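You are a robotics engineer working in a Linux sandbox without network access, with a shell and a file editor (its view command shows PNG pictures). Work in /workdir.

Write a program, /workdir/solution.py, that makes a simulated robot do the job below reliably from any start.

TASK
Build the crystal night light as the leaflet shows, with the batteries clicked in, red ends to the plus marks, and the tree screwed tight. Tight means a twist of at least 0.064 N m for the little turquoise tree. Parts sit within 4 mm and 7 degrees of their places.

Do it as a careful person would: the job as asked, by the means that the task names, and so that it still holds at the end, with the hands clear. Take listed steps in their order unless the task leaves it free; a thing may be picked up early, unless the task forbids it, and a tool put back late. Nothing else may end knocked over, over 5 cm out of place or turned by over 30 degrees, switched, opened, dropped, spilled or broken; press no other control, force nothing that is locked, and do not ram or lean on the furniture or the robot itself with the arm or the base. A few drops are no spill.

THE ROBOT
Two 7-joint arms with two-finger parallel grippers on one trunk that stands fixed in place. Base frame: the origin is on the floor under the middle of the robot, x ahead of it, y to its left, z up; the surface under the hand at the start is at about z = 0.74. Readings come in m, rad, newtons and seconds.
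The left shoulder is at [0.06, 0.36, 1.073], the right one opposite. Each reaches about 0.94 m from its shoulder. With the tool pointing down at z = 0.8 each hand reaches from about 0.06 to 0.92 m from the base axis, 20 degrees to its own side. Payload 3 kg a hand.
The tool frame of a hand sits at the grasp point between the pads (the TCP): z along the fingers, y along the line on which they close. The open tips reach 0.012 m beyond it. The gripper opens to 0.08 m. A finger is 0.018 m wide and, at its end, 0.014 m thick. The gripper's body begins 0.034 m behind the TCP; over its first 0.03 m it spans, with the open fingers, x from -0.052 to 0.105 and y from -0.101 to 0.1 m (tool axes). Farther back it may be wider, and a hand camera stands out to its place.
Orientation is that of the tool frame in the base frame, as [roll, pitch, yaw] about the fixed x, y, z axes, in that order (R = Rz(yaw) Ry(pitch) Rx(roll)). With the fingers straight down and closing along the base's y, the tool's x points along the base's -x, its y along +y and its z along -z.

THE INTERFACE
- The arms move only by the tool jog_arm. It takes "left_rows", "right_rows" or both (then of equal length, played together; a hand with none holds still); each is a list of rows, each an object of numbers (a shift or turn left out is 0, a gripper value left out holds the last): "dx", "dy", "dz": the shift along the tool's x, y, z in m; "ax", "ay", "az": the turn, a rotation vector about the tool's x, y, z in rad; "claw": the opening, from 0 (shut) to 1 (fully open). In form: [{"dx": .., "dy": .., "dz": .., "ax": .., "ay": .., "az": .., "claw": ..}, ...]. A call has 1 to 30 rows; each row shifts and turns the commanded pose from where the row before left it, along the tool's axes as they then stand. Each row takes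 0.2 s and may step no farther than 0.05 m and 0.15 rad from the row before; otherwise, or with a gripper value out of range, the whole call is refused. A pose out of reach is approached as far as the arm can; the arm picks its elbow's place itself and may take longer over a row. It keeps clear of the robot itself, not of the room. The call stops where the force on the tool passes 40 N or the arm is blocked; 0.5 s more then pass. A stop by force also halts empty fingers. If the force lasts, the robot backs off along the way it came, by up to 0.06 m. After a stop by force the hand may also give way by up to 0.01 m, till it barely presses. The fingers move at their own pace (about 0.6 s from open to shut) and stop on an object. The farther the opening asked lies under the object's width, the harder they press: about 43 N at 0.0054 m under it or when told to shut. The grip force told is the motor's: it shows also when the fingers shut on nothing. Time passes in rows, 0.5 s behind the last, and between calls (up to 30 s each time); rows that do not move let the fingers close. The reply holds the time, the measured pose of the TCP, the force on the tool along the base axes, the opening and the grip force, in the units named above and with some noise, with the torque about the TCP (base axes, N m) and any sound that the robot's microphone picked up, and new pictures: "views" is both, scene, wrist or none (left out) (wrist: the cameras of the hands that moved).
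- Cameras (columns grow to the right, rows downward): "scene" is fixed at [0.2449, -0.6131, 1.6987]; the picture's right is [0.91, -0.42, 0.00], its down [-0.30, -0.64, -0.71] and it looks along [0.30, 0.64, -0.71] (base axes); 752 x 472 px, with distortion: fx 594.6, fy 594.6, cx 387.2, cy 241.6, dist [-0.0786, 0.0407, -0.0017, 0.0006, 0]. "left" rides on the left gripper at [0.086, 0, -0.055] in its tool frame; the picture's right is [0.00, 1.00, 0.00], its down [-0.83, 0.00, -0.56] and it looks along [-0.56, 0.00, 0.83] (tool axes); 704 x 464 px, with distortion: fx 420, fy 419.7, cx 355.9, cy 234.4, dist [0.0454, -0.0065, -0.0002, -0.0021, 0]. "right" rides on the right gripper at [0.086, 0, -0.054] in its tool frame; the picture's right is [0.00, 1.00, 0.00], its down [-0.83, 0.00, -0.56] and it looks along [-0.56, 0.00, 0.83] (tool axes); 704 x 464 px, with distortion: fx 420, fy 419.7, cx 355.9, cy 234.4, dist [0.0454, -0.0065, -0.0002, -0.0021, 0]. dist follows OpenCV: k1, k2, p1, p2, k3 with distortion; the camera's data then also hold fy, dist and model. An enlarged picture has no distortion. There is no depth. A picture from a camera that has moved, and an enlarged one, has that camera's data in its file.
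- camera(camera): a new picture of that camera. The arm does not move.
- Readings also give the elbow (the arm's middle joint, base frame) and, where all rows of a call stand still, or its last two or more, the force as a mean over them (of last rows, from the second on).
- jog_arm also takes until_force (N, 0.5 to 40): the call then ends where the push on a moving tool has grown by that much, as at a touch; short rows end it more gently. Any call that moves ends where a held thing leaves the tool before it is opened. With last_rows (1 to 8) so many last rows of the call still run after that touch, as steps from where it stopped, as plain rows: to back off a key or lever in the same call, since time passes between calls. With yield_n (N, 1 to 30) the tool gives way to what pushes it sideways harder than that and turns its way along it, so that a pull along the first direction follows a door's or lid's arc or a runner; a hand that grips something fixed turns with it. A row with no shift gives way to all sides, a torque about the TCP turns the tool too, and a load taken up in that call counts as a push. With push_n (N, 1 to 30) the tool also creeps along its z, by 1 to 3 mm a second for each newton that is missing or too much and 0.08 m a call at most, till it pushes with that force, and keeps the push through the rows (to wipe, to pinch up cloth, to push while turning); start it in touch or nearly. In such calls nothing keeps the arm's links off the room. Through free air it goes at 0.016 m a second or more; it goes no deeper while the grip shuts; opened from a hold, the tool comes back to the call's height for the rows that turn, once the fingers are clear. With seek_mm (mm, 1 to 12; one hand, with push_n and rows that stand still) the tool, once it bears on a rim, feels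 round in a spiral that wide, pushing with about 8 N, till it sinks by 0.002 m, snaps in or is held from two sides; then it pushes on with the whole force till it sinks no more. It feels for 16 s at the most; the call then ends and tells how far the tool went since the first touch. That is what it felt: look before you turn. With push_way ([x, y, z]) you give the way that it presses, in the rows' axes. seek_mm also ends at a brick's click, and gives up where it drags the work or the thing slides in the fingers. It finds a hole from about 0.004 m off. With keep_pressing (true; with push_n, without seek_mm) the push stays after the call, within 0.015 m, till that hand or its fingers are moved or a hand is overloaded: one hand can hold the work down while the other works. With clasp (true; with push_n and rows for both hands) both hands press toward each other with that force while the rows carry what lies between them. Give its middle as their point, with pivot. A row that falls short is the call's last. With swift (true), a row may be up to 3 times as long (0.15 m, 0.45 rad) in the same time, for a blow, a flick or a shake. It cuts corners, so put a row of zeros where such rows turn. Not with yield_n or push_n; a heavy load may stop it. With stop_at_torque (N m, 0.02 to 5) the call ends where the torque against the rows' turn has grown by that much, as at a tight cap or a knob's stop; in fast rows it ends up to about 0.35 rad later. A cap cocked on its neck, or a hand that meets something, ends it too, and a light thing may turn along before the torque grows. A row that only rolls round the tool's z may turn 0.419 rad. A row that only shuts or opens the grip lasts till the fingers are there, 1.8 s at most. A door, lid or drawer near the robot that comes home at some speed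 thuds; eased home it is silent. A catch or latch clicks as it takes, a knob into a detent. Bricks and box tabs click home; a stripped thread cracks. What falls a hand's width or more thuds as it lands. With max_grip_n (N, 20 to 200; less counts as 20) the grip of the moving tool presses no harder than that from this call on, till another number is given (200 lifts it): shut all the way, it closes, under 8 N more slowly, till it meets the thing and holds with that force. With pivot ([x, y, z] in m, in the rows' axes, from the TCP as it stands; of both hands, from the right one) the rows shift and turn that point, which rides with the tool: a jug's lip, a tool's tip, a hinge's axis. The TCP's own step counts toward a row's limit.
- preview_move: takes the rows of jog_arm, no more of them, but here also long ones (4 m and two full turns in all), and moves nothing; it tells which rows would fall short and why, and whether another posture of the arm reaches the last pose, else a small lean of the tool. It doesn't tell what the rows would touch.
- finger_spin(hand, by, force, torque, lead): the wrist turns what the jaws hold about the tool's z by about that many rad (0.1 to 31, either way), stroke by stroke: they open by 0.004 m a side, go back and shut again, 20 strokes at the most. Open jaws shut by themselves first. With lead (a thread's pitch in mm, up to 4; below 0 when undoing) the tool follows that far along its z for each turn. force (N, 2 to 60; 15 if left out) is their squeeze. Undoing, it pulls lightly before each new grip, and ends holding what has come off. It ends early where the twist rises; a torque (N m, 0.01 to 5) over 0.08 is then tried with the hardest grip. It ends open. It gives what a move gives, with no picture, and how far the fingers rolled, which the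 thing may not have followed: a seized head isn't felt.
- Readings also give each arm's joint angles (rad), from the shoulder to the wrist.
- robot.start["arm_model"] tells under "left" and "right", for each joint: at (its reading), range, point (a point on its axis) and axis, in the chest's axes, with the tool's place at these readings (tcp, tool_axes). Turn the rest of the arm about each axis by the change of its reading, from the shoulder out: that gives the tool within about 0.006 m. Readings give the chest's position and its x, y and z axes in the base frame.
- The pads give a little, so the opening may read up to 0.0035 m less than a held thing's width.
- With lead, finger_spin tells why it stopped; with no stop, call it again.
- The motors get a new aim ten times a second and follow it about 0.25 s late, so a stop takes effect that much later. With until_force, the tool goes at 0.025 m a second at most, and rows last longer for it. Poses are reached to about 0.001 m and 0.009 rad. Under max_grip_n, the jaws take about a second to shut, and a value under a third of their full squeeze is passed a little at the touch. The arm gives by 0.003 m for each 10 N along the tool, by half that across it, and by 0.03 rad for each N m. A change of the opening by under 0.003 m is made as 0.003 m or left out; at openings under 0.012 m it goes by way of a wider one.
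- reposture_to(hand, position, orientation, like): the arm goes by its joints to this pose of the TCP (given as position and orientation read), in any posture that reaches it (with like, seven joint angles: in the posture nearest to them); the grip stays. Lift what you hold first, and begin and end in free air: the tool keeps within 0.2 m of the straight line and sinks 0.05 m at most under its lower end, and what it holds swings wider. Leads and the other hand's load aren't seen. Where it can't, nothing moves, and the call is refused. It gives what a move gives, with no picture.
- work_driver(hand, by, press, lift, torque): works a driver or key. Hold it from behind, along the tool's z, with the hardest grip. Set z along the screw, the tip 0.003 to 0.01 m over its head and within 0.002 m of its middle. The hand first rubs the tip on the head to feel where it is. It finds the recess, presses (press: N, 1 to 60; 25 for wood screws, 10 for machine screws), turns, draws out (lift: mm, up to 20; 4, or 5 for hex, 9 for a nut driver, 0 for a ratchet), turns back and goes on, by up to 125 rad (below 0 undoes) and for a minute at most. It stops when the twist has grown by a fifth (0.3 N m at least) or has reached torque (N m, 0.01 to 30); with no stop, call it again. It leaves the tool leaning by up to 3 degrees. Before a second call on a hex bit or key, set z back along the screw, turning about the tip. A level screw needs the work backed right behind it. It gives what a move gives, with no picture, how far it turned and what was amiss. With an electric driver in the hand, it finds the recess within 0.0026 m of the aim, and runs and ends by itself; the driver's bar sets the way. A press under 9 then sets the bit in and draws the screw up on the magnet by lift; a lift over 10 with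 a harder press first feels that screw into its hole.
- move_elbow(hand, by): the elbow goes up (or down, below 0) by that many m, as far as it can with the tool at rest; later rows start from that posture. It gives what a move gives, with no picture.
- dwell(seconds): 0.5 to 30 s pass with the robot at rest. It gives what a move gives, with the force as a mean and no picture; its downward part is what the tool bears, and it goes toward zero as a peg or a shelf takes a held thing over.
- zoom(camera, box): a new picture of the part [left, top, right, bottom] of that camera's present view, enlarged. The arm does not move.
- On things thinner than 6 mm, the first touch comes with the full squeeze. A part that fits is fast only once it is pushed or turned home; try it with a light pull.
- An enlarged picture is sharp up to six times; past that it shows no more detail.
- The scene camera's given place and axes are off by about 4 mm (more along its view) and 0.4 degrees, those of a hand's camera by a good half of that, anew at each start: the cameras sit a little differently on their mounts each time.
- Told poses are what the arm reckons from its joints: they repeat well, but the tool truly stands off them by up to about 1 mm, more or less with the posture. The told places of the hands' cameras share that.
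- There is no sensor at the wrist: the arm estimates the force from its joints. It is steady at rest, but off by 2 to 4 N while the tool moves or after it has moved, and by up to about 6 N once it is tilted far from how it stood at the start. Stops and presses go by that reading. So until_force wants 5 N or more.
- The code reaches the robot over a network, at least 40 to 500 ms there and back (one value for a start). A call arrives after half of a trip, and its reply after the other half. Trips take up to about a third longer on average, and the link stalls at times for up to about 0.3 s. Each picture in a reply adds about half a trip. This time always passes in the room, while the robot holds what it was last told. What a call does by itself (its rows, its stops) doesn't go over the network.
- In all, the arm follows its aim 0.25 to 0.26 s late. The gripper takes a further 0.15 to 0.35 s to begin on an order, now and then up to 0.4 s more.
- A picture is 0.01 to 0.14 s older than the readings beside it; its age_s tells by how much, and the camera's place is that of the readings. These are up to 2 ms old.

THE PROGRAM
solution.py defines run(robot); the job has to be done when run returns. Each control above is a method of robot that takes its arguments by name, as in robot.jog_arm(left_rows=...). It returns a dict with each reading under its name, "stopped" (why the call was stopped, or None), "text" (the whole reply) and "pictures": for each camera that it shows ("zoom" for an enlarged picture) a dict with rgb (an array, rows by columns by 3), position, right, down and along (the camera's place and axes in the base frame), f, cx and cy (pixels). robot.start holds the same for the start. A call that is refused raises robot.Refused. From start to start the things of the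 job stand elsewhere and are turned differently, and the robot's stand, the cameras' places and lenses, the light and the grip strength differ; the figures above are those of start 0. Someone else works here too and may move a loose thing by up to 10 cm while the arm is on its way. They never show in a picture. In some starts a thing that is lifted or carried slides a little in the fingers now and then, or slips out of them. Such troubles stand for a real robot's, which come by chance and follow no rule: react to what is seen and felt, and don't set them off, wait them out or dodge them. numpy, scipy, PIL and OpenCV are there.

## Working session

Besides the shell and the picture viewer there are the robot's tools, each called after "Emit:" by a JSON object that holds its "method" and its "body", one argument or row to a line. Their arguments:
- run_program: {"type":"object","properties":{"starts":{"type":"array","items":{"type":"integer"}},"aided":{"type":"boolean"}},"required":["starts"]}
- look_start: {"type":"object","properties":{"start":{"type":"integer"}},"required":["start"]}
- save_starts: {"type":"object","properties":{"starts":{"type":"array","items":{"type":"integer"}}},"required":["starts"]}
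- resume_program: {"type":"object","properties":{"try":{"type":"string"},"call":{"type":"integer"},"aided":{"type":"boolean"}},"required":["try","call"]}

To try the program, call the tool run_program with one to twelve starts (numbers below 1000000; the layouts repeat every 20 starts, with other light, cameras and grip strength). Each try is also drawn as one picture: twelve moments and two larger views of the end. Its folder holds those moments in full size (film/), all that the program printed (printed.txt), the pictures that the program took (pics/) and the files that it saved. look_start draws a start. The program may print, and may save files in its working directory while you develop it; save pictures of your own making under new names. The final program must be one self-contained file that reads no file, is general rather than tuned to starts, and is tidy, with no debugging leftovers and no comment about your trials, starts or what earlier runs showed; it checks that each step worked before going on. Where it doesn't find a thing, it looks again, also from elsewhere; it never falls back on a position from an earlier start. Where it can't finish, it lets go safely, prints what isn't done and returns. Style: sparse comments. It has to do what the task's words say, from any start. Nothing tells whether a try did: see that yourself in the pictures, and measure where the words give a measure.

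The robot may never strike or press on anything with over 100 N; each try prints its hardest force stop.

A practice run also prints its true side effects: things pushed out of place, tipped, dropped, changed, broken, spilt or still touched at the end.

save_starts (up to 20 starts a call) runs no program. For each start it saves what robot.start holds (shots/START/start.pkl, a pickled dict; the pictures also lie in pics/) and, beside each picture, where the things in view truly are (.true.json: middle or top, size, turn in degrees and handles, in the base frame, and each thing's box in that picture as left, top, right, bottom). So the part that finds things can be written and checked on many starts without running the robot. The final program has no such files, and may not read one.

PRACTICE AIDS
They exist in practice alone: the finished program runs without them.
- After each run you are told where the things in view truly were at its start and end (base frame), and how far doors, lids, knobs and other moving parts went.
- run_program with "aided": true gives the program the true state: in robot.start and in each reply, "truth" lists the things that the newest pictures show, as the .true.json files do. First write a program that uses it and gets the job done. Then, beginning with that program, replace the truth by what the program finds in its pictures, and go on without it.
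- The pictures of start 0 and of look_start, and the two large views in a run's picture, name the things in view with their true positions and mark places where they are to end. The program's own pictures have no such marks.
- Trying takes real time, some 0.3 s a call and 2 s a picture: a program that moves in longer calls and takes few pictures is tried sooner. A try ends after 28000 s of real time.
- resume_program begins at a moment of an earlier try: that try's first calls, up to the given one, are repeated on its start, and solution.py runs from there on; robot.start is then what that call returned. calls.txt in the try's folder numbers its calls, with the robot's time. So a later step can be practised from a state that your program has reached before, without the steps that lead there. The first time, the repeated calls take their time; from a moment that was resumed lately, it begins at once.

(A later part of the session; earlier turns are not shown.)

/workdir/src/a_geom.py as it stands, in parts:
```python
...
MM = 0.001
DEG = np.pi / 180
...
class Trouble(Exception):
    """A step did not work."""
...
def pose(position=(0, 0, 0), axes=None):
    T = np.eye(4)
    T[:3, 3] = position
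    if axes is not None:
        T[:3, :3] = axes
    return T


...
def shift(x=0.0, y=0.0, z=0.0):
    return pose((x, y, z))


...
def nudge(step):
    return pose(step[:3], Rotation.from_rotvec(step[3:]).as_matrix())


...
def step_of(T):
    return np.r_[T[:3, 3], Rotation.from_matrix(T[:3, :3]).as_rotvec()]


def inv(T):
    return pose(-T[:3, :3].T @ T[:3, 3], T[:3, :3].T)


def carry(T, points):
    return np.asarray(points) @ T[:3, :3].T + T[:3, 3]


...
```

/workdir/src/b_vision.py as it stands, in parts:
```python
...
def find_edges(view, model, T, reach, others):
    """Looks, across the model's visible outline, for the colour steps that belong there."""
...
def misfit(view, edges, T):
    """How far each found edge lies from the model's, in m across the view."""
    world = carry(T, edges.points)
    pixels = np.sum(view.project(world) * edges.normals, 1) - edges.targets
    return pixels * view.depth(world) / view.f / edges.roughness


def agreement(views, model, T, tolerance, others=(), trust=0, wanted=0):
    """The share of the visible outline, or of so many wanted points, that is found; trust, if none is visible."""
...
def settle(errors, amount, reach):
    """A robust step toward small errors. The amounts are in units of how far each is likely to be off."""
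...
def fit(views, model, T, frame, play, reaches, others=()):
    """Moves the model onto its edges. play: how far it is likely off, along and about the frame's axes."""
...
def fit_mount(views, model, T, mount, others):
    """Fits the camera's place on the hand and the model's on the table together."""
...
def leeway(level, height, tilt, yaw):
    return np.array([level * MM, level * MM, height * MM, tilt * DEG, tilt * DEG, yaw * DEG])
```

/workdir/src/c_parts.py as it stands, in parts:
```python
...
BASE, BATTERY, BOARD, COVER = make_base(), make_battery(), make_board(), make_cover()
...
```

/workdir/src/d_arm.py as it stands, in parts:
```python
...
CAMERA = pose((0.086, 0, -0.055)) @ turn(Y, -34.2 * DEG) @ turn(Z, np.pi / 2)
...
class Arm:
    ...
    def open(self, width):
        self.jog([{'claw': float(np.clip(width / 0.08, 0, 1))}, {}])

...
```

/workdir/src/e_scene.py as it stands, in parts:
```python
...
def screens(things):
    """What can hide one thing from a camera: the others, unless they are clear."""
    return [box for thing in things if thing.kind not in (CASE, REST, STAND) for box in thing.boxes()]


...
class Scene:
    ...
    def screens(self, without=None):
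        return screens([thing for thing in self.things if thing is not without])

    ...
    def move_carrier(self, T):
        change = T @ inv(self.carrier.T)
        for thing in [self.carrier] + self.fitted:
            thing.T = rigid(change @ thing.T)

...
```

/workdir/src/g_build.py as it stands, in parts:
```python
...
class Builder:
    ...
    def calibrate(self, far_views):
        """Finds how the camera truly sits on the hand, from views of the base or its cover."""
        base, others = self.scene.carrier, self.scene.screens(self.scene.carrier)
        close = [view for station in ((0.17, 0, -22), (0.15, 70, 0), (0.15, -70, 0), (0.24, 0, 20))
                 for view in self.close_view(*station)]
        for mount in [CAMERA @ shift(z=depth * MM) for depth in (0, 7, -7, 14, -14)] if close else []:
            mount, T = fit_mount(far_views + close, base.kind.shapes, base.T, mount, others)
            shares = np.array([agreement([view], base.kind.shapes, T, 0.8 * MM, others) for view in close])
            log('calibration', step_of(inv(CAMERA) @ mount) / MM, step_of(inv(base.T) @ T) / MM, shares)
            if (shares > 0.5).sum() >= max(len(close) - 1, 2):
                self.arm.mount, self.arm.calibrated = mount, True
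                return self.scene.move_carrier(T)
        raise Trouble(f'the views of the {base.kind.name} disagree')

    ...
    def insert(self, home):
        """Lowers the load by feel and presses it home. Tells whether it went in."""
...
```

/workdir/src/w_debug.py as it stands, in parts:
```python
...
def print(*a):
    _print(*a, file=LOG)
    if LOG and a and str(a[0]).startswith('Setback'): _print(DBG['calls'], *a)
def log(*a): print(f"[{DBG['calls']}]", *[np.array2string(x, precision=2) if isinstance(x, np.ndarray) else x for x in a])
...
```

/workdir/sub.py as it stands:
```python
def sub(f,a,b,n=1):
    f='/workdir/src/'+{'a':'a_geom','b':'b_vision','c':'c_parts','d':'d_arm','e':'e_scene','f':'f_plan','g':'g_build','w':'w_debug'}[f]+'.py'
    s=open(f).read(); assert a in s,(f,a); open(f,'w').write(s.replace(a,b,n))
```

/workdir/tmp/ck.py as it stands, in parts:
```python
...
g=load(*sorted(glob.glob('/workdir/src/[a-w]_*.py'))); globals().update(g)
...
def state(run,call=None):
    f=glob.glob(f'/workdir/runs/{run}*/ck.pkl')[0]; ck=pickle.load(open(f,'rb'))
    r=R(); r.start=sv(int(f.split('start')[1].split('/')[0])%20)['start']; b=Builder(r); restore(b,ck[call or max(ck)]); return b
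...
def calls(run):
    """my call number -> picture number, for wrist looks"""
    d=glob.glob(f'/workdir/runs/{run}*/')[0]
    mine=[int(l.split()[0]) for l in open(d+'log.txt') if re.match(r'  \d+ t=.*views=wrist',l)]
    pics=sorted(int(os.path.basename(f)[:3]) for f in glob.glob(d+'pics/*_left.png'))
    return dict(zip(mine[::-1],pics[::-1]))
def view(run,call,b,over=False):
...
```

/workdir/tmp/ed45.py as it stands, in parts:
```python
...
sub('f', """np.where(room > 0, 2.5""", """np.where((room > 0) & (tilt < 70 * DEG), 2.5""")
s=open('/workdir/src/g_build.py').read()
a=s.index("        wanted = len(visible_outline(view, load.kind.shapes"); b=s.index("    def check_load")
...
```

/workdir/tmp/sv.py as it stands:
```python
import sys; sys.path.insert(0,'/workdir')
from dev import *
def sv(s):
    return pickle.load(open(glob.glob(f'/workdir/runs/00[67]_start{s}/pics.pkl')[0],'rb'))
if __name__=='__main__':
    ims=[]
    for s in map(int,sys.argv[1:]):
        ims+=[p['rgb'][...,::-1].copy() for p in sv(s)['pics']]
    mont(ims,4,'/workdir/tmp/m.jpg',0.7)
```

View /workdir/tmp/m.png

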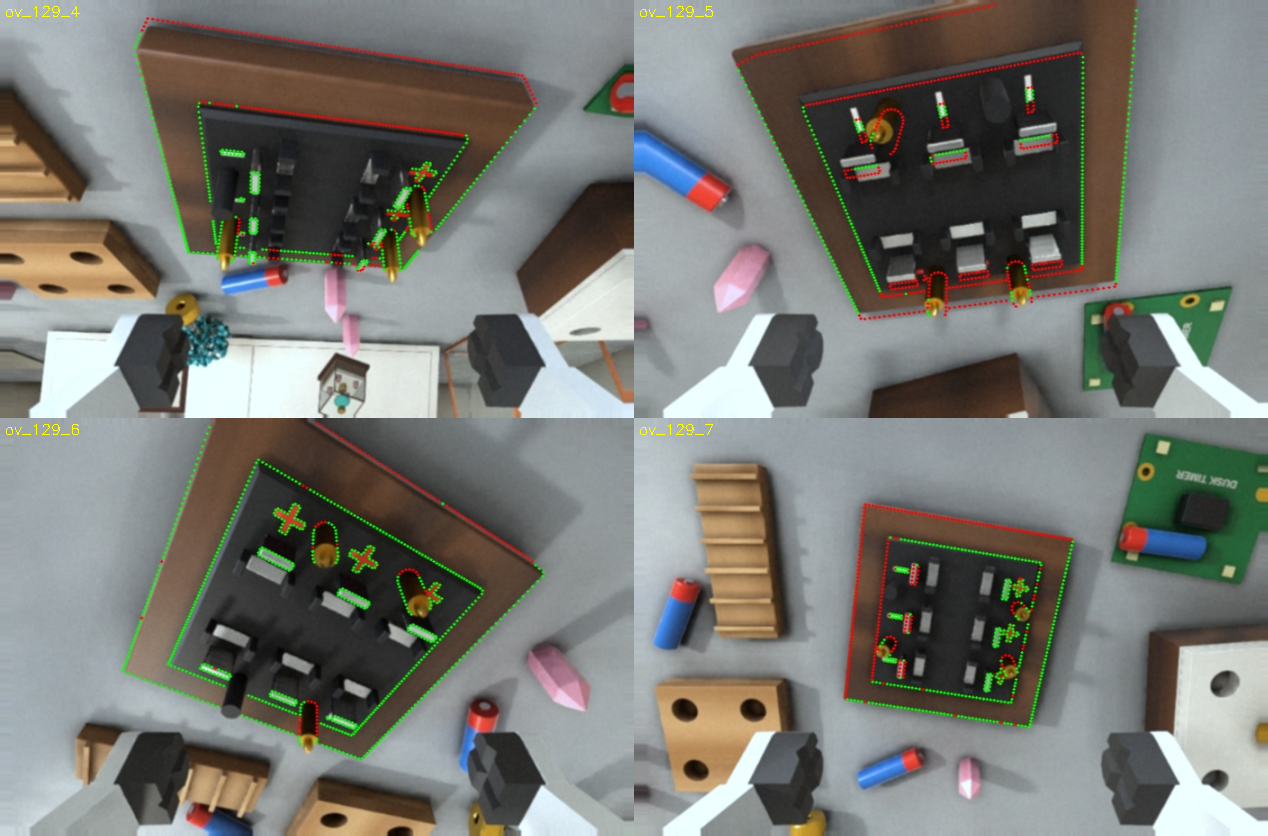

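```bash
cd /workdir && sed -n '/^def find_edges/,$p' src/b_vision.py; cat tmp/t16.py; grep -h "calibration" runs/04[145]_start*/log.txt | sed 's/.*calibration//' | awk -F'[][]' '{print $2 "|" $6}' | tr -s ' ' | head -60
```

```text
def find_edges(view, model, T, reach, others):
    """Looks, across the model's visible outline, for the colour steps that belong there."""
    points, normals, tones = visible_outline(view, model, T, others)
    pixels = view.project(carry(T, points))
    targets, found = np.sum(pixels * normals, 1), np.zeros(len(points), bool)
    roughness = np.where(tones == 'teal', 3, 1)
    for tone in set(tones):
        own = tones == tone
        distance = np.median(view.depth(carry(T, points[own])))
        span = int(np.clip((reach + (roughness[own][0] - 1) * MM) * view.f / distance, 2, 60))
        offsets = np.arange(-span - 4, span + 5, dtype=np.float32)
        lines = np.float32(pixels[own, None] + offsets[:, None] * normals[own, None])
        profile = cv2.remap(view.tone(tone, distance), lines[..., 0], lines[..., 1], cv2.INTER_LINEAR,
                            borderMode=cv2.BORDER_REPLICATE)
        fall = -gaussian_filter1d(profile, 1.0, order=1)
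        k = np.argmax(fall[:, 4:-4] * (1 - 0.5 * (offsets[4:-4] / span) ** 2), 1) + 4
        before, peak, after = (fall[np.arange(len(k)), k + d] for d in (-1, 0, 1))
        fine = np.clip(0.5 * (after - before) / np.maximum(2 * peak - before - after, 1e-6), -1, 1)
        found[own] = (peak > max(2.0, 0.2 * np.percentile(peak, 75))) & (np.abs(fine) < 1)
        targets[own] += offsets[k] + fine
    return Edges(points, normals, targets, found, roughness)


def misfit(view, edges, T):
    """How far each found edge lies from the model's, in m across the view."""
    world = carry(T, edges.points)
    pixels = np.sum(view.project(world) * edges.normals, 1) - edges.targets
    return pixels * view.depth(world) / view.f / edges.roughness


def agreement(views, model, T, tolerance, others=(), trust=0, wanted=0):
    """The share of the visible outline, or of so many wanted points, that is found; trust, if none is visible."""
    good = []
    for view in views:
        edges = find_edges(view, model, T, 2 * tolerance, others)
        good.append(edges.found & (np.abs(misfit(view, edges, T)) < tolerance))
    good = np.concatenate(good)
    return (good.sum() + 5 * trust) / (max(len(good), wanted) + 5)


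def settle(errors, amount, reach):
    """A robust step toward small errors. The amounts are in units of how far each is likely to be off."""
    e = errors(amount)
    if len(e) < 6:
        return amount
    unity = np.eye(len(amount))
    J = np.column_stack([(errors(amount + d) - e) / 1e-3 for d in unity * 1e-3])
    change = np.zeros(len(amount))
    for scale in reach * np.array([1, 0.6, 0.4, 0.3, 0.25, 0.25, 0.25]):
        weights = (1 + ((e + J @ change) / scale) ** 2) ** -2 / scale ** 2 * min(25 / len(e), 1)
        change = -np.linalg.solve((J.T * weights) @ J + unity, (J.T * weights) @ e + amount)
    return amount + change


def fit(views, model, T, frame, play, reaches, others=()):
    """Moves the model onto its edges. play: how far it is likely off, along and about the frame's axes."""
    def placed(a):
        return frame @ nudge(a * play) @ inv(frame) @ T

    def errors(a):
        return np.concatenate([misfit(view, edges, placed(a))[edges.found] for view, edges in sets])

    amount = np.zeros(6)
    for reach in reaches:
        sets = [(view, find_edges(view, model, placed(amount), reach * MM, others)) for view in views]
        amount = settle(errors, amount, reach * MM)
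    return rigid(placed(amount))


def fit_mount(views, model, T, mount, others):
    """Fits the camera's place on the hand and the model's on the table together."""
    def placed(a):
        for view in views:
            view.T = view.tool @ mount @ nudge(a[:6] * play)
        return T @ nudge(a[6:] * leeway(5, 0, 0, 3))

    def errors(a):
        moved = placed(a)
        return np.concatenate([misfit(view, edges, moved)[edges.found] for view, edges in sets])

    amount, play = np.zeros(12), leeway(3, 6, 0.3, 0.3)
    for reach in np.array((7, 5, 3, 2, 1.2, 0.8)) * MM:
        start = placed(amount)
        sets = [(view, find_edges(view, model, start, reach, others)) for view in views]
        amount = settle(errors, amount, reach)
    return mount @ nudge(amount[:6] * play), placed(amount)


def leeway(level, height, tilt, yaw):
    return np.array([level * MM, level * MM, height * MM, tilt * DEG, tilt * DEG, yaw * DEG])
import sys; sys.path.insert(0,'/workdir/tmp')
from ck import *
import ck
os.chdir('/workdir/tmp/scratch') if os.path.isdir('/workdir/tmp/scratch') else (os.mkdir('/workdir/tmp/scratch'), os.chdir('/workdir/tmp/scratch'))
rng=np.random.default_rng(1)
for run in sys.argv[1:]:
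    d=glob.glob(f'/workdir/runs/{run}*/')[0]
    L=open(d+'log.txt').read().split('\n')
    cal=int([l for l in L if 'calibration' in l][0][1:].split(']')[0])
    looks=[int(l.split()[0]) for l in L if re.match(r'  \d+ t=.*views=wrist',l) and int(l.split()[0])<=cal][2:]
    b=state(run,cal-1); b.arm.mount=CAMERA
    views=[view(run,c,b,k<len(looks)-4) for k,c in enumerate(looks)]
    base=b.scene.carrier; others=b.scene.screens(base)
    print(run,looks)
    for depth in (0,7,-7,14,-14):
        t=time.time()
        m,T=fit_mount(views,base.kind.shapes,base.T,CAMERA@shift(z=depth*MM),others)
        print('  ',depth,np.round(step_of(inv(CAMERA)@m)/MM,1),np.round(T[:3,3]/MM,1),np.round([ck.g['_agreement']([v],base.kind.shapes,T,0.8*MM,others) for v in views[-4:]],2).tolist(),round(time.time()-t,1))
-1.49 -2.85 2.26 0.28 -1.08 2.35 -2.9 -3.11 0. 0. 0. -3.54|
-0.09 -1.85 -2.84 -0.9 4.35 0.29 -3.53 -1.73 0. 0. 0. 1.48|
-2.52 -0.48 1.82 3.92 0.82 1.19 2.02 -1.97 0. 0. 0. 0.95|
 2.18 -1.19 3.8 -1.35 -0.35 0.94 -0.91 -2.4 0. 0. 0. -1.99|
 0.22 -3.15 0.87 -0.37 1.12 1.23 2.41 -0.05 0. 0. 0. -2.28|
 0.88 -0.19 3.27 -0.43 0.98 1.54 -0.67 0.33 0. 0. 0. 0.03|
-2.79 -1.33 1.21 -0.26 0.99 1.52 1.26 2.49 0. 0. 0. -1.76|
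-0.36 -0.29 4.34 -0.12 -0.22 0.77 -1.95 -0.9 0. 0. 0. 1.36|
-0.12 -2.35 3.47 -1.53 -0.07 1.57 -2.48 -0.85 0. 0. 0. -2.31|
 2.38 -3.19 2.86 -0. 1.38 -0.26 -1.36 -0.59 0. 0. 0. -3.49|
-0.02 1.45 -3.4 -2.44 -3.45 1.7 -0.35 -1.87 0. 0. 0. 0.01|
 0.7 -1.61 1.65 1.98 0.72 -1.39 -0.87 -2.22 0. 0. 0. 4.12|
-0.8 -1.64 1.33 -1.58 -3.08 -0.28 -0.08 3.68 0. 0. 0. -2.86|
-1.15 -1.25 1.16 -0.61 -0.47 -1.33 -0.96 4.21 0. 0. 0. 0.92|
-0.57 -0.95 2.3 -0.07 -1.55 0.15 0.15 2.57 0. 0. 0. -4.39|
-0.69 -1.32 1.48 -0.84 -1.25 0.16 0.02 3.45 0. 0. 0. -1.08|
-0.93 -1.28 1.1 -1.59 -1.23 -3.29 -1.16 3.48 0. 0. 0. 0.1 |
-0.83 -1.31 1.1 -1.17 -2.07 0.33 -0.21 2.54 0. 0. 0. 0.22|
-0.6 -1.58 1.4 -1.15 -2.63 -1. -0.24 3.4 0. 0. 0. 0.26|
-1.08 -1.36 1.65 -2.16 -0.1 -1.87 -1.07 3.73 0. 0. 0. 2.04|
-0.54 -1.31 0.89 -1.52 -1.77 -0.29 -0.12 2.89 0. 0. 0. -1.25|
-0.51 -1.14 1.78 -0.67 -2.97 0.07 -0.47 3.74 0. 0. 0. -0.3 |
-0.72 -1.7 1.44 -3.29 -1.89 -1.09 -0.54 3.88 0. 0. 0. -0.33|
-0.61 -0.87 2.06 0.43 -2.63 0.25 0.41 2.99 0. 0. 0. -1.9 |
-0.24 -1.07 1.12 -1.17 -2.43 -0.02 -0.3 3.83 0. 0. 0. -0.36|
-1.18 -1.65 0.96 -2.91 0.54 -2.88 -0.69 4.27 0. 0. 0. 0.07|
-1.1 -0.95 1.85 0.46 -2. -1.19 0.19 3.38 0. 0. 0. 0.08|
-1.76 -0.13 -6.23 -1.34 1.71 -1.73 1.61 0.63 0. 0. 0. -2.29|
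-0.94 1.32 2.88 -1.46 2.67 -1.33 2.48 -0.19 0. 0. 0. 2.66|
-1.56 -1.6 8.82 -3.1 -1.35 0.03|0.82 0.93 0.85 0.82
-0.99 1.77 2.85 0.42 2.39 0.35|0.39 0.95 0.89 0.86
-0.78 -1.06 0.78 -1.27 0.13 -0.1 |0.73 0.91 0.81 0.93
-0.72 0.09 -2.68 -1.73 0.18 2.82|0.32 0.94 0.89 0.93
-1.17 -0.07 0.78 -2.01 -1.43 -2. |0.27 0.92 0.81 0.85
-1.06 -1.51 -0.91 -2.27 1.29 1.76|0.63 0.93 0.84 0.9 
-2.93 -1.31 -0.72 1.39 4.18 1.66|0.78 0.9 0.82 0.72
-0.29 -1.23 0.66 2.03 -2.56 -1.86|0.24 0.18 0.19 0.12
-0.17 -1.17 1.45 3.44 -3.18 -1.41|0.24 0.18 0.23 0.12
-0.3 -1.12 0.59 2.47 -2.63 -1.37|0.24 0.18 0.18 0.12
 0.4 -0.85 6.84 3. -1.6 -4.12|0.13 0.07 0.11 0.05
-0.46 -0.79 -8.31 -0.71 -2.01 -1.57|0.04 0.1 0.08 0.06
-0.2 -1.24 2.9 0.82 -1.6 -0.74|0.81 0.9 0.77 0.91
 1.07 -0.65 4.03 -1.06 1.15 0.24|0.93 0.97 0.92 0.74
 3.35 -0.52 1.69 -0.82 1.4 -3.01|0.78 0.9 0.86 0.7 
-0.53 -1.3 6.4 -6.04 -1. 1.85|0.68 0.94 0.84 0.92
 1.02 1.08 0.62 -1.9 0.86 -2.02|0.46 0.88 0.8 0.89
-1.72 -0.44 4.94 1.02 1.06 0.47|0.8 0.95 0.81 0.89
-0.06 -0.36 1.1 -1.36 -1.91 1.02|0.78 0.95 0.76 0.9 
 1.39 -1.09 1.41 -0.7 2.37 1.16|0.8 0.95 0.88 0.94
-1.1 -1.08 6.36 1.06 -0.37 0.78|0.69 0.88 0.8 0.9 
 0.52 0.03 3.04 -1.26 1.89 0.91|0.79 0.93 0.87 0.94
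-1.9 0.47 -0.3 -2.61 1.6 -1.08|0.83 0.92 0.85 0.92
 2.23 -2.36 0.65 2.64 1.01 -0.69|0.79 0.94 0.87 0.91
-1.58 -1.58 -2.21 -1.66 -2.33 -1.79|0.5 0.41 0.86 0.64
-1.7 -0.16 0.48 -0.75 -3.58 -4.44|0.26 0.36 0.43 0.93
-1.74 -1.62 -2.27 -1.83 -1.33 -1.35|0.49 0.41 0.86 0.67
-1.77 -0.09 0.82 -0.98 -2.84 -4.59|0.28 0.32 0.39 0.93
-1.77 -1.58 -2.34 -1.53 -1.14 -0.76|0.5 0.41 0.86 0.66
-1.96 -1.67 -2.61 -1.17 -1. 0.39|0.62 0.4 0.87 0.58
-1.37 -1.03 4.84 0.25 -1.73 0.93|0.8 0.94 0.86 0.91
```

```bash
cd /workdir && ls runs/045_start87/pics | head -30 | tr '\n' ' '; cat > tmp/t22.py <<'EOF'
import sys; sys.path.insert(0,'/workdir/tmp')
from ck import *
import ck
os.chdir('/workdir/tmp/scratch')
ag=ck.g['_agreement']
run=sys.argv[1]
d=glob.glob(f'/workdir/runs/{run}*/')[0]
L=open(d+'log.txt').read().split('\n')
cal=int([l for l in L if 'calibration' in l][0][1:].split(']')[0])
looks=[int(l.split()[0]) for l in L if re.match(r'  \d+ t=.*views=wrist',l) and int(l.split()[0])<=cal][2:]
b=state(run,cal-1); b.arm.mount=CAMERA
views=[view(run,c,b,k<len(looks)-4) for k,c in enumerate(looks)]
base=b.scene.carrier; others=b.scene.screens(base)
for v in views:
    T=fit([v],BASE.shapes,base.T,v.T,np.array([5*MM,5*MM,6*MM,.3*DEG,.3*DEG,.3*DEG]),(10,7,5,3,2,1.2,0.8),others)
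    print(round(ag([v],BASE.shapes,T,0.8*MM,others),2), (carry(inv(v.T)@T,BASE.middle)-carry(inv(v.T)@base.T,BASE.middle))/MM)
for off in [(0,0,0),(5,0,0),(-5,0,0),(0,5,0),(0,-5,0),(0,-9,0)]:
    m,T=fit_mount(views,base.kind.shapes,base.T,CAMERA@pose(np.array(off)*MM),others)
    print(off,np.round(step_of(inv(CAMERA)@m)/MM,1),np.round(T[:3,3]/MM,1),np.round([ag([v],base.kind.shapes,T,0.8*MM,others) for v in views[-4:]],2).tolist())
EOF
python tmp/t22.py 045_start87 2>&1 | tail -20
```

```text
000_left.json 000_left.png 000_right.json 000_right.png 000_scene.json 000_scene.png 005_left.json 005_left.png 009_left.json 009_left.png 013_left.json 013_left.png 015_left.json 015_left.png 018_left.json 018_left.png 020_left.json 020_left.png 048_left.json 048_left.png 072_left.json 072_left.png 077_left.json 077_left.png 083_left.json 083_left.png 087_left.json 087_left.png 089_left.json 089_left.png 0.7 [ 0.1 -0.9 -1.4]
0.67 [-3.8 -1.3 -2.8]
0.68 [-0.8  1.  -2. ]
0.73 [-1.8  0.9 -2.2]
0.8 [-1.6  1.4  2.4]
0.91 [ 1.4 -4.8 -1.7]
0.86 [-0.5  3.5  4.1]
0.94 [-1.7 -0.3 -0.5]
(0, 0, 0) [-1.6 -1.6 -2.3 -2.  -2.3 -1.2] [367.7 264.1 740. ] [0.51, 0.41, 0.86, 0.64]
(5, 0, 0) [ 2.5 -1.8 -0.1 -0.1 -3.  -4.1] [366.9 267.5 740. ] [0.34, 0.1, 0.17, 0.94]
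(-5, 0, 0) [-2.1 -0.9 -0.8 -0.7 -1.8 -3.2] [367.9 263.5 740. ] [0.38, 0.33, 0.72, 0.91]
(0, 5, 0) [-2.2  2.  -0.4  3.  -1.6 -3.9] [368.8 263.5 740. ] [0.21, 0.91, 0.36, 0.48]
(0, -5, 0) [-1.6 -1.8 -2.3 -2.4 -2.1 -1.3] [367.7 264.2 740. ] [0.54, 0.41, 0.86, 0.63]
(0, -9, 0) [-1.6 -2.3 -2.3 -3.7 -1.4 -1.3] [367.7 264.4 740. ] [0.67, 0.4, 0.85, 0.61]
```

```bash
cd /workdir && cat >> tmp/t22.py <<'EOF'
for v in views: v.T=v.tool@CAMERA
rel=[]
for v in views[-4:]:
    T=fit([v],BASE.shapes,base.T,v.T,np.array([5*MM,5*MM,6*MM,2*DEG,2*DEG,2*DEG]),(10,7,5,3,2,1.2,0.8,0.6),others); rel.append(inv(v.T)@T)
    print('own',round(ag([v],BASE.shapes,T,0.8*MM,others),2),np.round(carry(T,BASE.middle)/MM,1),np.round(step_of(T@inv(base.T))[3:]/DEG,2), 'age', v.__dict__.get('age'))
def res(a): return np.concatenate([step_of(inv(base.T@nudge(a[6:]))@v.tool@CAMERA@nudge(a[:6])@r)*[1,1,1,.06,.06,.06] for v,r in zip(views[-4:],rel)])/MM
a=least_squares(res,np.zeros(12)).x; print(np.round(a/MM,1)); print(np.round(res(a).reshape(4,6),1))
for c in looks[-4:]: print([l[:150] for l in L if l.startswith(f'  {c-1} t=') or l.startswith(f'  {c} t=')])
EOF
python tmp/t22.py 045_start87 2>&1 | tail -14
```

```text
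(0, -9, 0) [-1.6 -2.3 -2.3 -3.7 -1.4 -1.3] [367.7 264.4 740. ] [0.67, 0.4, 0.85, 0.61]
own 0.8 [371.8 265.9 763.8] [ 0.1 -0.  -0.3] age None
own 0.91 [366.2 263.4 762.8] [-0.2  0.4 -0.3] age None
own 0.87 [370.4 262.5 762.7] [ 0.   0.2 -0.3] age None
own 0.93 [368.6 265.9 764.5] [-0.   0.2 -0.3] age None
[ -1.6   4.6  -5.1  10.4  -6.4   2.1  -5.1  -0.2   5.1  10.2   4.3 -10.1]
[[ 0.8 -0.3 -0.1  0.  -0.2 -0.1]
 [-0.6  0.1 -0.3 -0.3  0.6 -0. ]
 [-0.4  0.8 -0.5  0.2 -0.7 -0. ]
 [ 0.2 -0.6  0.9  0.2  0.3  0.1]]
['  37 t=77.0 rep L0  p=[327.9 267.  839.8] F=[1.1 0.8 1.4] w=79.9 g=0  q=-0.52,-0.09,0.73,2.86,-2.50,0.03,-3.57 way=0.16  ', '  38 t=78.0 jog L1 views=wrist p=[328.2 267.4 839.8] F=[0.8 1.2 0.7] w=79.9 g=0    ']
['  56 t=106.9 rep L0  p=[369.8 269.2 833.1] F=[-0.6  2.8  2.2] w=79.9 g=0  q=2.10,0.53,-1.51,2.86,1.17,0.58,0.72 way=0.53  ', '  57 t=107.9 jog L1 views=wrist p=[369.8 269.1 833.2] F=[-0.6  2.9  2.1] w=79.9 g=0    ']
['  60 t=114.5 rep L0  p=[369.4 265.5 832.9] F=[ 1.7  2.5 -0.5] w=79.9 g=0  q=2.11,0.49,-1.52,2.86,1.14,0.55,-1.71 way=0.81  ', '  61 t=115.6 jog L1 views=wrist p=[369.5 265.7 832.9] F=[ 1.7  2.4 -0.5] w=79.9 g=0    ']
['  65 t=124.7 rep L0  p=[372.3 268.  915.7] F=[-1.3 -0.8 -1. ] w=79.9 g=0  q=0.25,-0.20,-0.01,2.71,0.10,0.98,0.18 way=0.82  ', '  66 t=125.7 jog L1 views=wrist p=[372.2 267.9 915.5] F=[-1.3 -0.8 -1. ] w=79.9 g=0    ']
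```

```bash
cd /workdir && cat > tmp/t23.py <<'EOF'
import sys; sys.path.insert(0,'/workdir/tmp')
from ck import *
import ck
os.chdir('/workdir/tmp/scratch')
ag=ck.g['_agreement']; ck.g['agreement']=ag
def own_edges(view, model, T, others):
    view.T = view.tool @ CAMERA
    poses = [fit([view], model, pose(d * MM * view.T[:3, 2]) @ T, view.T, leeway(5, 6, .3, .3), (10, 7, 5, 3, 2, 1.2, 0.8), others) for d in (0, 8, -8)]
    shares = [ag([view], model, own, 0.8 * MM, others) for own in poses]
    return max(shares), find_edges(view, model, poses[np.argmax(shares)], MM, others)
def joint(sets,T,reach,play):
    def placed(a):
        for view,_ in sets: view.T = view.tool @ CAMERA @ nudge(a[:6] * play)
        return T @ nudge(a[6:] * leeway(5, 0, 0, 3))
    def errors(a):
        moved = placed(a); return np.concatenate([misfit(v, e, moved)[e.found] for v, e in sets])
    a=np.zeros(12)
    for r in (12*MM,reach): a=settle(errors,a,r)
    moved=placed(a)
    return CAMERA@nudge(a[:6]*play),moved,[np.percentile(np.abs(misfit(v,e,moved)[e.found]),75)/MM for v,e in sets]
tot=[]
for run in sys.argv[1:]:
  try:
    d=glob.glob(f'/workdir/runs/{run}*/')[0]
    L=open(d+'log.txt').read().split('\n')
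    cal=int([l for l in L if 'calibration' in l][0][1:].split(']')[0])
    alll=[int(l.split()[0]) for l in L if re.match(r'  \d+ t=.* L1 views=wrist',l)]
    pics=sorted(int(os.path.basename(f)[:3]) for f in glob.glob(d+'pics/*_left.png'))[1:]
    mp=dict(zip(alll,pics)); ck.calls=lambda run:mp
    looks=[c for c in alll if c<=cal][2:]
    b=state(run,cal-1); b.arm.mount=CAMERA
    views=[view(run,c,b,k<len(looks)-4) for k,c in enumerate(looks)]
    base=b.scene.carrier; others=b.scene.screens(base)
    held=[int(l[1:].split(']')[0]) for l in L if re.match(r'\[\d+\] (seated battery|carrier)',l)]
    stop=min([int(l[1:].split(']')[0]) for l in L if 'take board' in l]); held=[c for c in held if c<stop and c in mp]
    hv=[view(run,c,b) for c in held]
    last=max(int(l[1:].split(']')[0]) for l in L if 'calibration' in l and int(l[1:].split(']')[0])<140)
    b2=state(run,last+1); cands=[(b2.main.arm.mount,b2.scene.carrier.T,0)]
    se=[(v,*own_edges(v,BASE.shapes,base.T,others)) for v in views]
    sets=[(v,e) for v,s,e in se if s>0.55]
    for reach,play in ((3*MM,leeway(3,6,.3,.3)),(5*MM,leeway(3,6,.3,.3)),(8*MM,leeway(3,6,.3,.3))): cands.append(joint(sets,base.T,reach,play))
    row=[]
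    for m,T,_ in cands:
        P=[]
        for v in hv:
            v.T=v.tool@m; U=fit([v],BASE.shapes,T,T,leeway(4,4,0,2),(6,4,2,1.2,0.8))
            if ag([v],BASE.shapes,U,0.8*MM)>0.5: P.append((U[:3,3]-T[:3,3])/MM)
        P=np.array(P); row+=[np.sqrt((P[:,:2]**2).sum(1).mean()),np.sqrt((P[:,2]**2).mean())]
    print(run[-2:],len(P),np.round(row,2).tolist(),'own',np.round([s for _,s,_ in se][-4:],2).tolist(),'res',round(max(cands[2][2]),1),flush=True)
    if row[0]<6: tot.append(row)
  except Exception as e: print(run,'-',repr(e)[:60])
print(np.mean(tot,0).round(2).tolist())
EOF
(OMP_NUM_THREADS=1 timeout 560 python tmp/t23.py $(ls runs | grep ^044) > tmp/o0.txt 2>&1 & OMP_NUM_THREADS=1 timeout 560 python tmp/t23.py $(ls runs | grep ^045) > tmp/o1.txt 2>&1; wait); grep -v -i warn tmp/o0.txt tmp/o1.txt -h | cut -c1-150
```

```text
  return _methods._mean(a, axis=axis, dtype=dtype,
  ret = ret.dtype.type(ret / rcount)
044_start70 - TypeError("print() got an unexpected keyword argument 'flush
044_start72 - TypeError("print() got an unexpected keyword argument 'flush
044_start73 - TypeError("print() got an unexpected keyword argument 'flush
044_start74 - TypeError("print() got an unexpected keyword argument 'flush
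044_start75 - TypeError("print() got an unexpected keyword argument 'flush
044_start76 - TypeError("print() got an unexpected keyword argument 'flush
044_start77 - TypeError("print() got an unexpected keyword argument 'flush
044_start78 - TypeError("print() got an unexpected keyword argument 'flush
044_start79 - TypeError("print() got an unexpected keyword argument 'flush
044_start80 - TypeError("print() got an unexpected keyword argument 'flush
044_start81 - TypeError("print() got an unexpected keyword argument 'flush
044_start82 - TypeError("print() got an unexpected keyword argument 'flush
nan
  return _methods._mean(a, axis=axis, dtype=dtype,
  ret = ret.dtype.type(ret / rcount)
045_start83 - TypeError("print() got an unexpected keyword argument 'flush
045_start84 - IndexError('list index out of range')
045_start85 - TypeError("print() got an unexpected keyword argument 'flush
045_start86 - TypeError("print() got an unexpected keyword argument 'flush
045_start87 - IndexError('list index out of range')
045_start88 - TypeError("print() got an unexpected keyword argument 'flush
045_start89 - TypeError("print() got an unexpected keyword argument 'flush
045_start90 - TypeError("print() got an unexpected keyword argument 'flush
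045_start91 - TypeError("print() got an unexpected keyword argument 'flush
045_start92 - TypeError("print() got an unexpected keyword argument 'flush
045_start93 - TypeError("print() got an unexpected keyword argument 'flush
045_start94 - TypeError("print() got an unexpected keyword argument 'flush
nan
```

```bash
cd /workdir && sed -i 's/^import ck$/import ck, builtins, functools; print=functools.partial(builtins.print)/; s/mp=dict(zip(alll,pics))/mp=dict(zip(alll[::-1],pics[::-1]))/' tmp/t23.py && for r in 045_start87 045_start84 045_start83; do echo $r $(grep -c "L1 views=wrist" runs/$r/log.txt) $(ls runs/$r/pics/*_left.png | wc -l); done
(OMP_NUM_THREADS=1 timeout 560 python tmp/t23.py $(ls runs | grep ^044) > tmp/o0.txt 2>&1 & OMP_NUM_THREADS=1 timeout 560 python tmp/t23.py $(ls runs | grep ^045) > tmp/o1.txt 2>&1; wait); grep -v -i -E "warn|return|ret =" tmp/o0.txt tmp/o1.txt -h | cut -c1-150
```

```text
045_start87 241 242
045_start84 292 293
045_start83 107 108
70 9 [0.87, 0.23, 0.8, 0.29, 0.73, 0.37, 0.68, 0.6] own [0.82, 0.93, 0.86, 0.95] res 0.7
72 9 [0.47, 0.35, 0.54, 0.38, 0.51, 0.33, 0.64, 0.26] own [0.77, 0.93, 0.89, 0.96] res 1.3
73 9 [0.58, 0.14, 0.53, 0.15, 0.55, 0.14, 0.59, 0.13] own [0.8, 0.92, 0.81, 0.94] res 0.8
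74 9 [0.72, 0.39, 0.75, 0.3, 0.76, 0.3, 0.8, 0.38] own [0.78, 0.94, 0.9, 0.95] res 1.4
75 9 [1.1, 0.34, 1.08, 0.4, 1.04, 0.4, 0.97, 0.38] own [0.76, 0.92, 0.86, 0.94] res 1.0
76 9 [1.59, 0.32, 1.29, 0.26, 1.27, 0.23, 1.25, 0.21] own [0.78, 0.94, 0.85, 0.93] res 1.0
77 9 [1.08, 0.44, 1.26, 0.27, 1.21, 0.23, 1.25, 0.21] own [0.79, 0.9, 0.82, 0.95] res 0.9
78 4 [0.92, 0.13, 6.06, 0.74, 6.06, 0.81, 6.08, 0.91] own [0.19, 0.23, 0.22, 0.19] res 0.8
79 9 [0.96, 0.25, 0.69, 0.23, 0.69, 0.25, 0.73, 0.28] own [0.78, 0.9, 0.83, 0.93] res 1.2
80 9 [0.81, 0.33, 0.72, 0.32, 0.76, 0.31, 0.87, 0.37] own [0.8, 0.94, 0.84, 0.92] res 0.9
81 9 [1.51, 0.43, 1.51, 0.43, 1.52, 0.43, 1.56, 0.42] own [0.78, 0.88, 0.84, 0.94] res 1.0
82 6 [1.25, 0.23, 0.47, 0.25, 0.5, 0.32, 0.58, 0.48] own [0.81, 0.95, 0.82, 0.92] res 0.7
[0.99, 0.3, 1.31, 0.33, 1.3, 0.34, 1.33, 0.39]
83 9 [1.04, 0.26, 1.05, 0.19, 1.09, 0.22, 1.17, 0.3] own [0.82, 0.95, 0.89, 0.95] res 0.6
045_start84 - IndexError('list index out of range')
85 9 [1.18, 0.21, 1.25, 0.25, 1.28, 0.24, 1.38, 0.26] own [0.8, 0.93, 0.87, 0.95] res 1.9
86 6 [0.5, 0.16, 0.25, 0.15, 0.3, 0.16, 0.44, 0.19] own [0.84, 0.92, 0.85, 0.96] res 0.8
045_start87 - IndexError('list index out of range')
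88 9 [0.31, 0.2, 0.31, 0.15, 0.36, 0.14, 0.48, 0.18] own [0.81, 0.93, 0.86, 0.95] res 0.8
89 9 [0.24, 0.12, 0.28, 0.16, 0.33, 0.12, 0.51, 0.24] own [0.8, 0.95, 0.8, 0.94] res 0.9
90 9 [0.75, 0.4, 0.53, 0.42, 0.54, 0.38, 0.61, 0.34] own [0.81, 0.96, 0.86, 0.96] res 1.4
91 9 [0.61, 0.2, 0.62, 0.26, 0.57, 0.29, 0.53, 0.38] own [0.79, 0.94, 0.84, 0.95] res 0.8
92 9 [0.93, 0.28, 0.23, 0.25, 0.23, 0.24, 0.32, 0.27] own [0.78, 0.92, 0.9, 0.95] res 1.2
93 9 [0.8, 0.22, 1.15, 0.25, 1.18, 0.28, 1.23, 0.36] own [0.78, 0.92, 0.82, 0.93] res 0.8
94 9 [1.25, 0.29, 1.19, 0.2, 1.29, 0.36, 1.54, 0.65] own [0.77, 0.93, 0.9, 0.95] res 2.1
[0.76, 0.23, 0.69, 0.23, 0.72, 0.24, 0.82, 0.32]
```

```bash
cd /workdir && sed -i "s/int(os.path.basename(f)\[:3\])/int(os.path.basename(f).split('_')[0])/" tmp/t23.py tmp/ck.py && OMP_NUM_THREADS=1 python tmp/t23.py 045_start87 045_start84 2>&1 | cut -c1-150
```

```text
87 9 [2.73, 0.34, 2.22, 0.55, 1.98, 0.66, 1.56, 0.73] own [0.8, 0.91, 0.87, 0.94] res 2.6
84 9 [0.49, 0.25, 0.55, 0.24, 0.62, 0.25, 0.78, 0.39] own [0.78, 0.88, 0.8, 0.93] res 1.0
[1.61, 0.29, 1.38, 0.4, 1.3, 0.46, 1.17, 0.56]
```

```bash
cd /workdir && cat > tmp/ed57.py <<'EOF'
import sys; sys.path.insert(0,'/workdir')
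from sub import sub
s=open('/workdir/src/b_vision.py').read()
a=s.index("def fit_mount("); b=s.index("def leeway(")
new='''def own_edges(view, model, T, others):
    """The model's edges in a view whose camera may sit off in any way, if they are there."""
    poses = [fit([view], model, pose(depth * MM * view.T[:3, 2]) @ T, view.T, leeway(5, 6, 0.3, 0.3),
                 (10, 7, 5, 3, 2, 1.2, 0.8), others) for depth in (0, 8, -8)]
    shares = [agreement([view], model, own, 0.8 * MM, others) for own in poses]
    log('own', np.array(shares))
    return find_edges(view, model, poses[np.argmax(shares)], MM, others) if max(shares) > 0.5 else None


def fit_mount(sets, T):
    """From views and their edges: the camera's place on the hand, the model's pose, and the worst view's misfit."""
    def misfits(a):
        mount, placed = CAMERA @ nudge(a[:6] * leeway(3, 6, 0.3, 0.3)), T @ nudge(a[6:] * leeway(5, 0, 0, 3))
        for view, _ in sets:
            view.T = view.tool @ mount
        return mount, placed, [misfit(view, edges, placed)[edges.found] for view, edges in sets]

    amount = np.zeros(12)
    for reach in (12 * MM, 4 * MM):
        amount = settle(lambda a: np.concatenate(misfits(a)[2]), amount, reach)
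    mount, placed, errors = misfits(amount)
    return mount, placed, max(np.percentile(np.abs(e), 75) for e in errors)


'''
open('/workdir/src/b_vision.py','w').write(s[:a]+new+s[b:])
s=open('/workdir/src/g_build.py').read()
a=s.index("        for mount in [CAMERA @ shift(z=depth * MM)"); b=s.index("        raise Trouble(f'the views of the {base.kind.name} disagree')")
new='''        far, near = ([(view, edges) for view in views if (edges := own_edges(view, base.kind.shapes, base.T, others))]
                     for views in (far_views, close))
        if len(near) < max(len(close) - 1, 2):
            raise Trouble(f'the {base.kind.name} is not where it was')
        mount, T, worst = fit_mount(far + near, base.T)
        log('calibration', step_of(inv(CAMERA) @ mount) / MM, step_of(inv(base.T) @ T) / MM, len(far), len(near), round(worst / MM, 1))
        if worst > 4 * MM:
            raise Trouble(f'the views of the {base.kind.name} disagree')
        for view in far_views:
            view.T = view.tool @ mount
        self.arm.mount, self.arm.calibrated = mount, True
        self.scene.move_carrier(T)
'''
b=s.index('\n',b)+1
open('/workdir/src/g_build.py','w').write(s[:a]+new+s[b:])
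EOF
python tmp/ed57.py; grep -n "^CAMERA\|^DOWN" src/*.py; sed -n '/def calibrate/,/def inspect/p' src/g_build.py; python sm.py 045_start84 | cut -c1-200
```

```text
src/d_arm.py:4:DOWN = turn(Y, np.pi)
src/d_arm.py:5:CAMERA = pose((0.086, 0, -0.055)) @ turn(Y, -34.2 * DEG) @ turn(Z, np.pi / 2)
    def calibrate(self, far_views):
        """Finds how the camera truly sits on the hand, from views of the base or its cover."""
        base, others = self.scene.carrier, self.scene.screens(self.scene.carrier)
        close = [view for station in ((0.17, 0, -22), (0.15, 70, 0), (0.15, -70, 0), (0.24, 0, 20))
                 for view in self.close_view(*station)]
        far, near = ([(view, edges) for view in views if (edges := own_edges(view, base.kind.shapes, base.T, others))]
                     for views in (far_views, close))
        if len(near) < max(len(close) - 1, 2):
            raise Trouble(f'the {base.kind.name} is not where it was')
        mount, T, worst = fit_mount(far + near, base.T)
        log('calibration', step_of(inv(CAMERA) @ mount) / MM, step_of(inv(base.T) @ T) / MM, len(far), len(near), round(worst / MM, 1))
        if worst > 4 * MM:
            raise Trouble(f'the views of the {base.kind.name} disagree')
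        for view in far_views:
            view.T = view.tool @ mount
        self.arm.mount, self.arm.calibrated = mount, True
        self.scene.move_carrier(T)

    def prepare(self, elsewhere):
        self.helper.arm.swing(self.helper.arm.parked)
        self.arm.mount = CAMERA @ shift(z=(0, 7, -7)[elsewhere % 3] * MM)
        self.scene.find_borders(self.overview([(0.17, 0.18, 0.47, 0), (0.3, 0.16, 0.47, 15)]))
        views = self.survey(elsewhere)
        if not self.scene.carrier:
            raise Trouble('the base is not seen')
        self.calibrate(views)
        self.scene.fixed, self.scene.loose = [], []
        self.scene.update(views)
        self.scene.find_borders(views)
        if any(self.scene.missing(kind) for kind in (LEAFLET, STAND, BLOCK, REST)):
            self.survey(elsewhere + 1)

    def inspect(self, views, thing, anew=False):
## 045_start84
[39] calibration [-1.1 -1.08 6.36 1.06 -0.37 0.78] [3.49 0.43 0. 0. 0. 1.54] [0.69 0.88 0.8 0.9 ]
49 battery c2.0 l0 w14 h4.6 <snap> h-0.3 S0.92/0.6
77 battery c6.5 l14 w14 h3.2 <snap> h-0.3 S0.91/0.2
Setback: no battery is seen
118 battery c3.4 l0 w14 h5.0 <snap> h-0.1 S0.89/1.2
149 board c2.4 l0 w17 h-0.6 h-0.8 S0.95/0.5
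178 cover c1.0 l0 w24 load0.92/9.3/2 car0.53 h0.1 h0.1 S0.98/0.6
205 crystal c1.0 l0 w14 h-1.1 h-1.0 S0.88/0.9
235 crystal c1.4 l0 w14
240 crystal c1.5 l0 w14 h-0.9 h-0.9 S0.88/0.7
268 crystal c1.8 l0 w14 h0.3 h0.2 S0.88/0.8
296 crystal c2.1 l0 w14
301 crystal c2.1 l0 w14 h8.0 seek h-0.9 S0.88/1.8
333 tree c4.2 l40 w50
Setback: the hand was stopped: stopped in row 2 (left hand): the held thing left the tool; the commanded pose 
358 tree c6.2 l55 w25
388 tree c4.3 l32 w50
416 tree c0.8 l0 w50 load0.68/4.9/1 h5.1 h5.1 <thud> rolled0.0[the jaws are shut, and hold nothing]
Setback: the tree did not screw down
461 crystal c2.0 l5 w14 load0.59/0.3/11 load0.77/0.5/11 car0.26
Setback: the cover is not where it was <thud>
Setback: the arm was stopped: stopped (left hand): the held thing left the tool; the commanded pose is now the
491 crystal c1.1 l2 w14
495 crystal c1.1 l0 w14 h1.2 h1.1 S0.88/0.5
521 crystal c9.2 l32 w16
527 crystal c9.5 l32 w16 load0.83/2.0/11 load0.81/6.4/0 h5.2 seek h-1.3 S0.0/0.0
Setback: the crystal is not in its place
588 crystal c0.9 l1 w14 insp0.42
593 crystal c0.7 l0 w14 insp0.38 insp0.33
Setback: the crystal is not where it was
611 crystal c0.9 l2 w14
616 crystal c1.8 l13 w14 load0.58/0.2/11 h-0.0 h-0.0 S0.86/0.3
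647 crystal c1.2 l2 w14 insp0.56
651 crystal c1.1 l7 w14 insp0.53
654 crystal c1.4 l12 w14 insp0.44 insp0.43
Setback: the fingers did not get down to the crystal
673 crystal c5.1 l24 w16
678 crystal c4.8 l24 w16 load0.65/2.0/1 h8.6 seek h8.1 h9.2 seek h8.9 load0.56/1.2/1 h8.2 seek h8.2
Setback: the crystal does not go in load0.77/2.8/0 insp0.05
Setback: the crystal is not where it was
743 crystal c2.7 l0 w16
768 crystal c10.5 l24 w16 load0.78/4.7/3 h7.1 seek h5.7 h14.5 h13.6
Setback: the crystal does not go in load0.71/0.7/4
829 crystal c9.1 l32 w16
834 crystal c9.1 l32 w16 load0.65/4.5/0 h6.5 seek h-1.0 S0.63/1.3
925 crystal c9.1 l32 w16
Setback: the hand cannot get at the crystal
973 crystal c9.7 l32 w16 insp0.55
1017 crystal c8.0 l24 w16
1020 crystal c5.5 l24 w16
1023 crystal c5.1 l24 w16 load0.73/6.8/4
1046 crystal c10.8 l24 w16 h1.9 h1.8 S0.83/0.1
1081 tree c4.0 l48 w50
1109 tree c0.8 l0 w50 h3.2 h3.2 rolled18.8T S0.73/1.1
1162 case c1.5 l0 w23 dq0.46@1177 car0.44 h-0.1 h-0.2 S0.89/0.3
[1195] END due None
```

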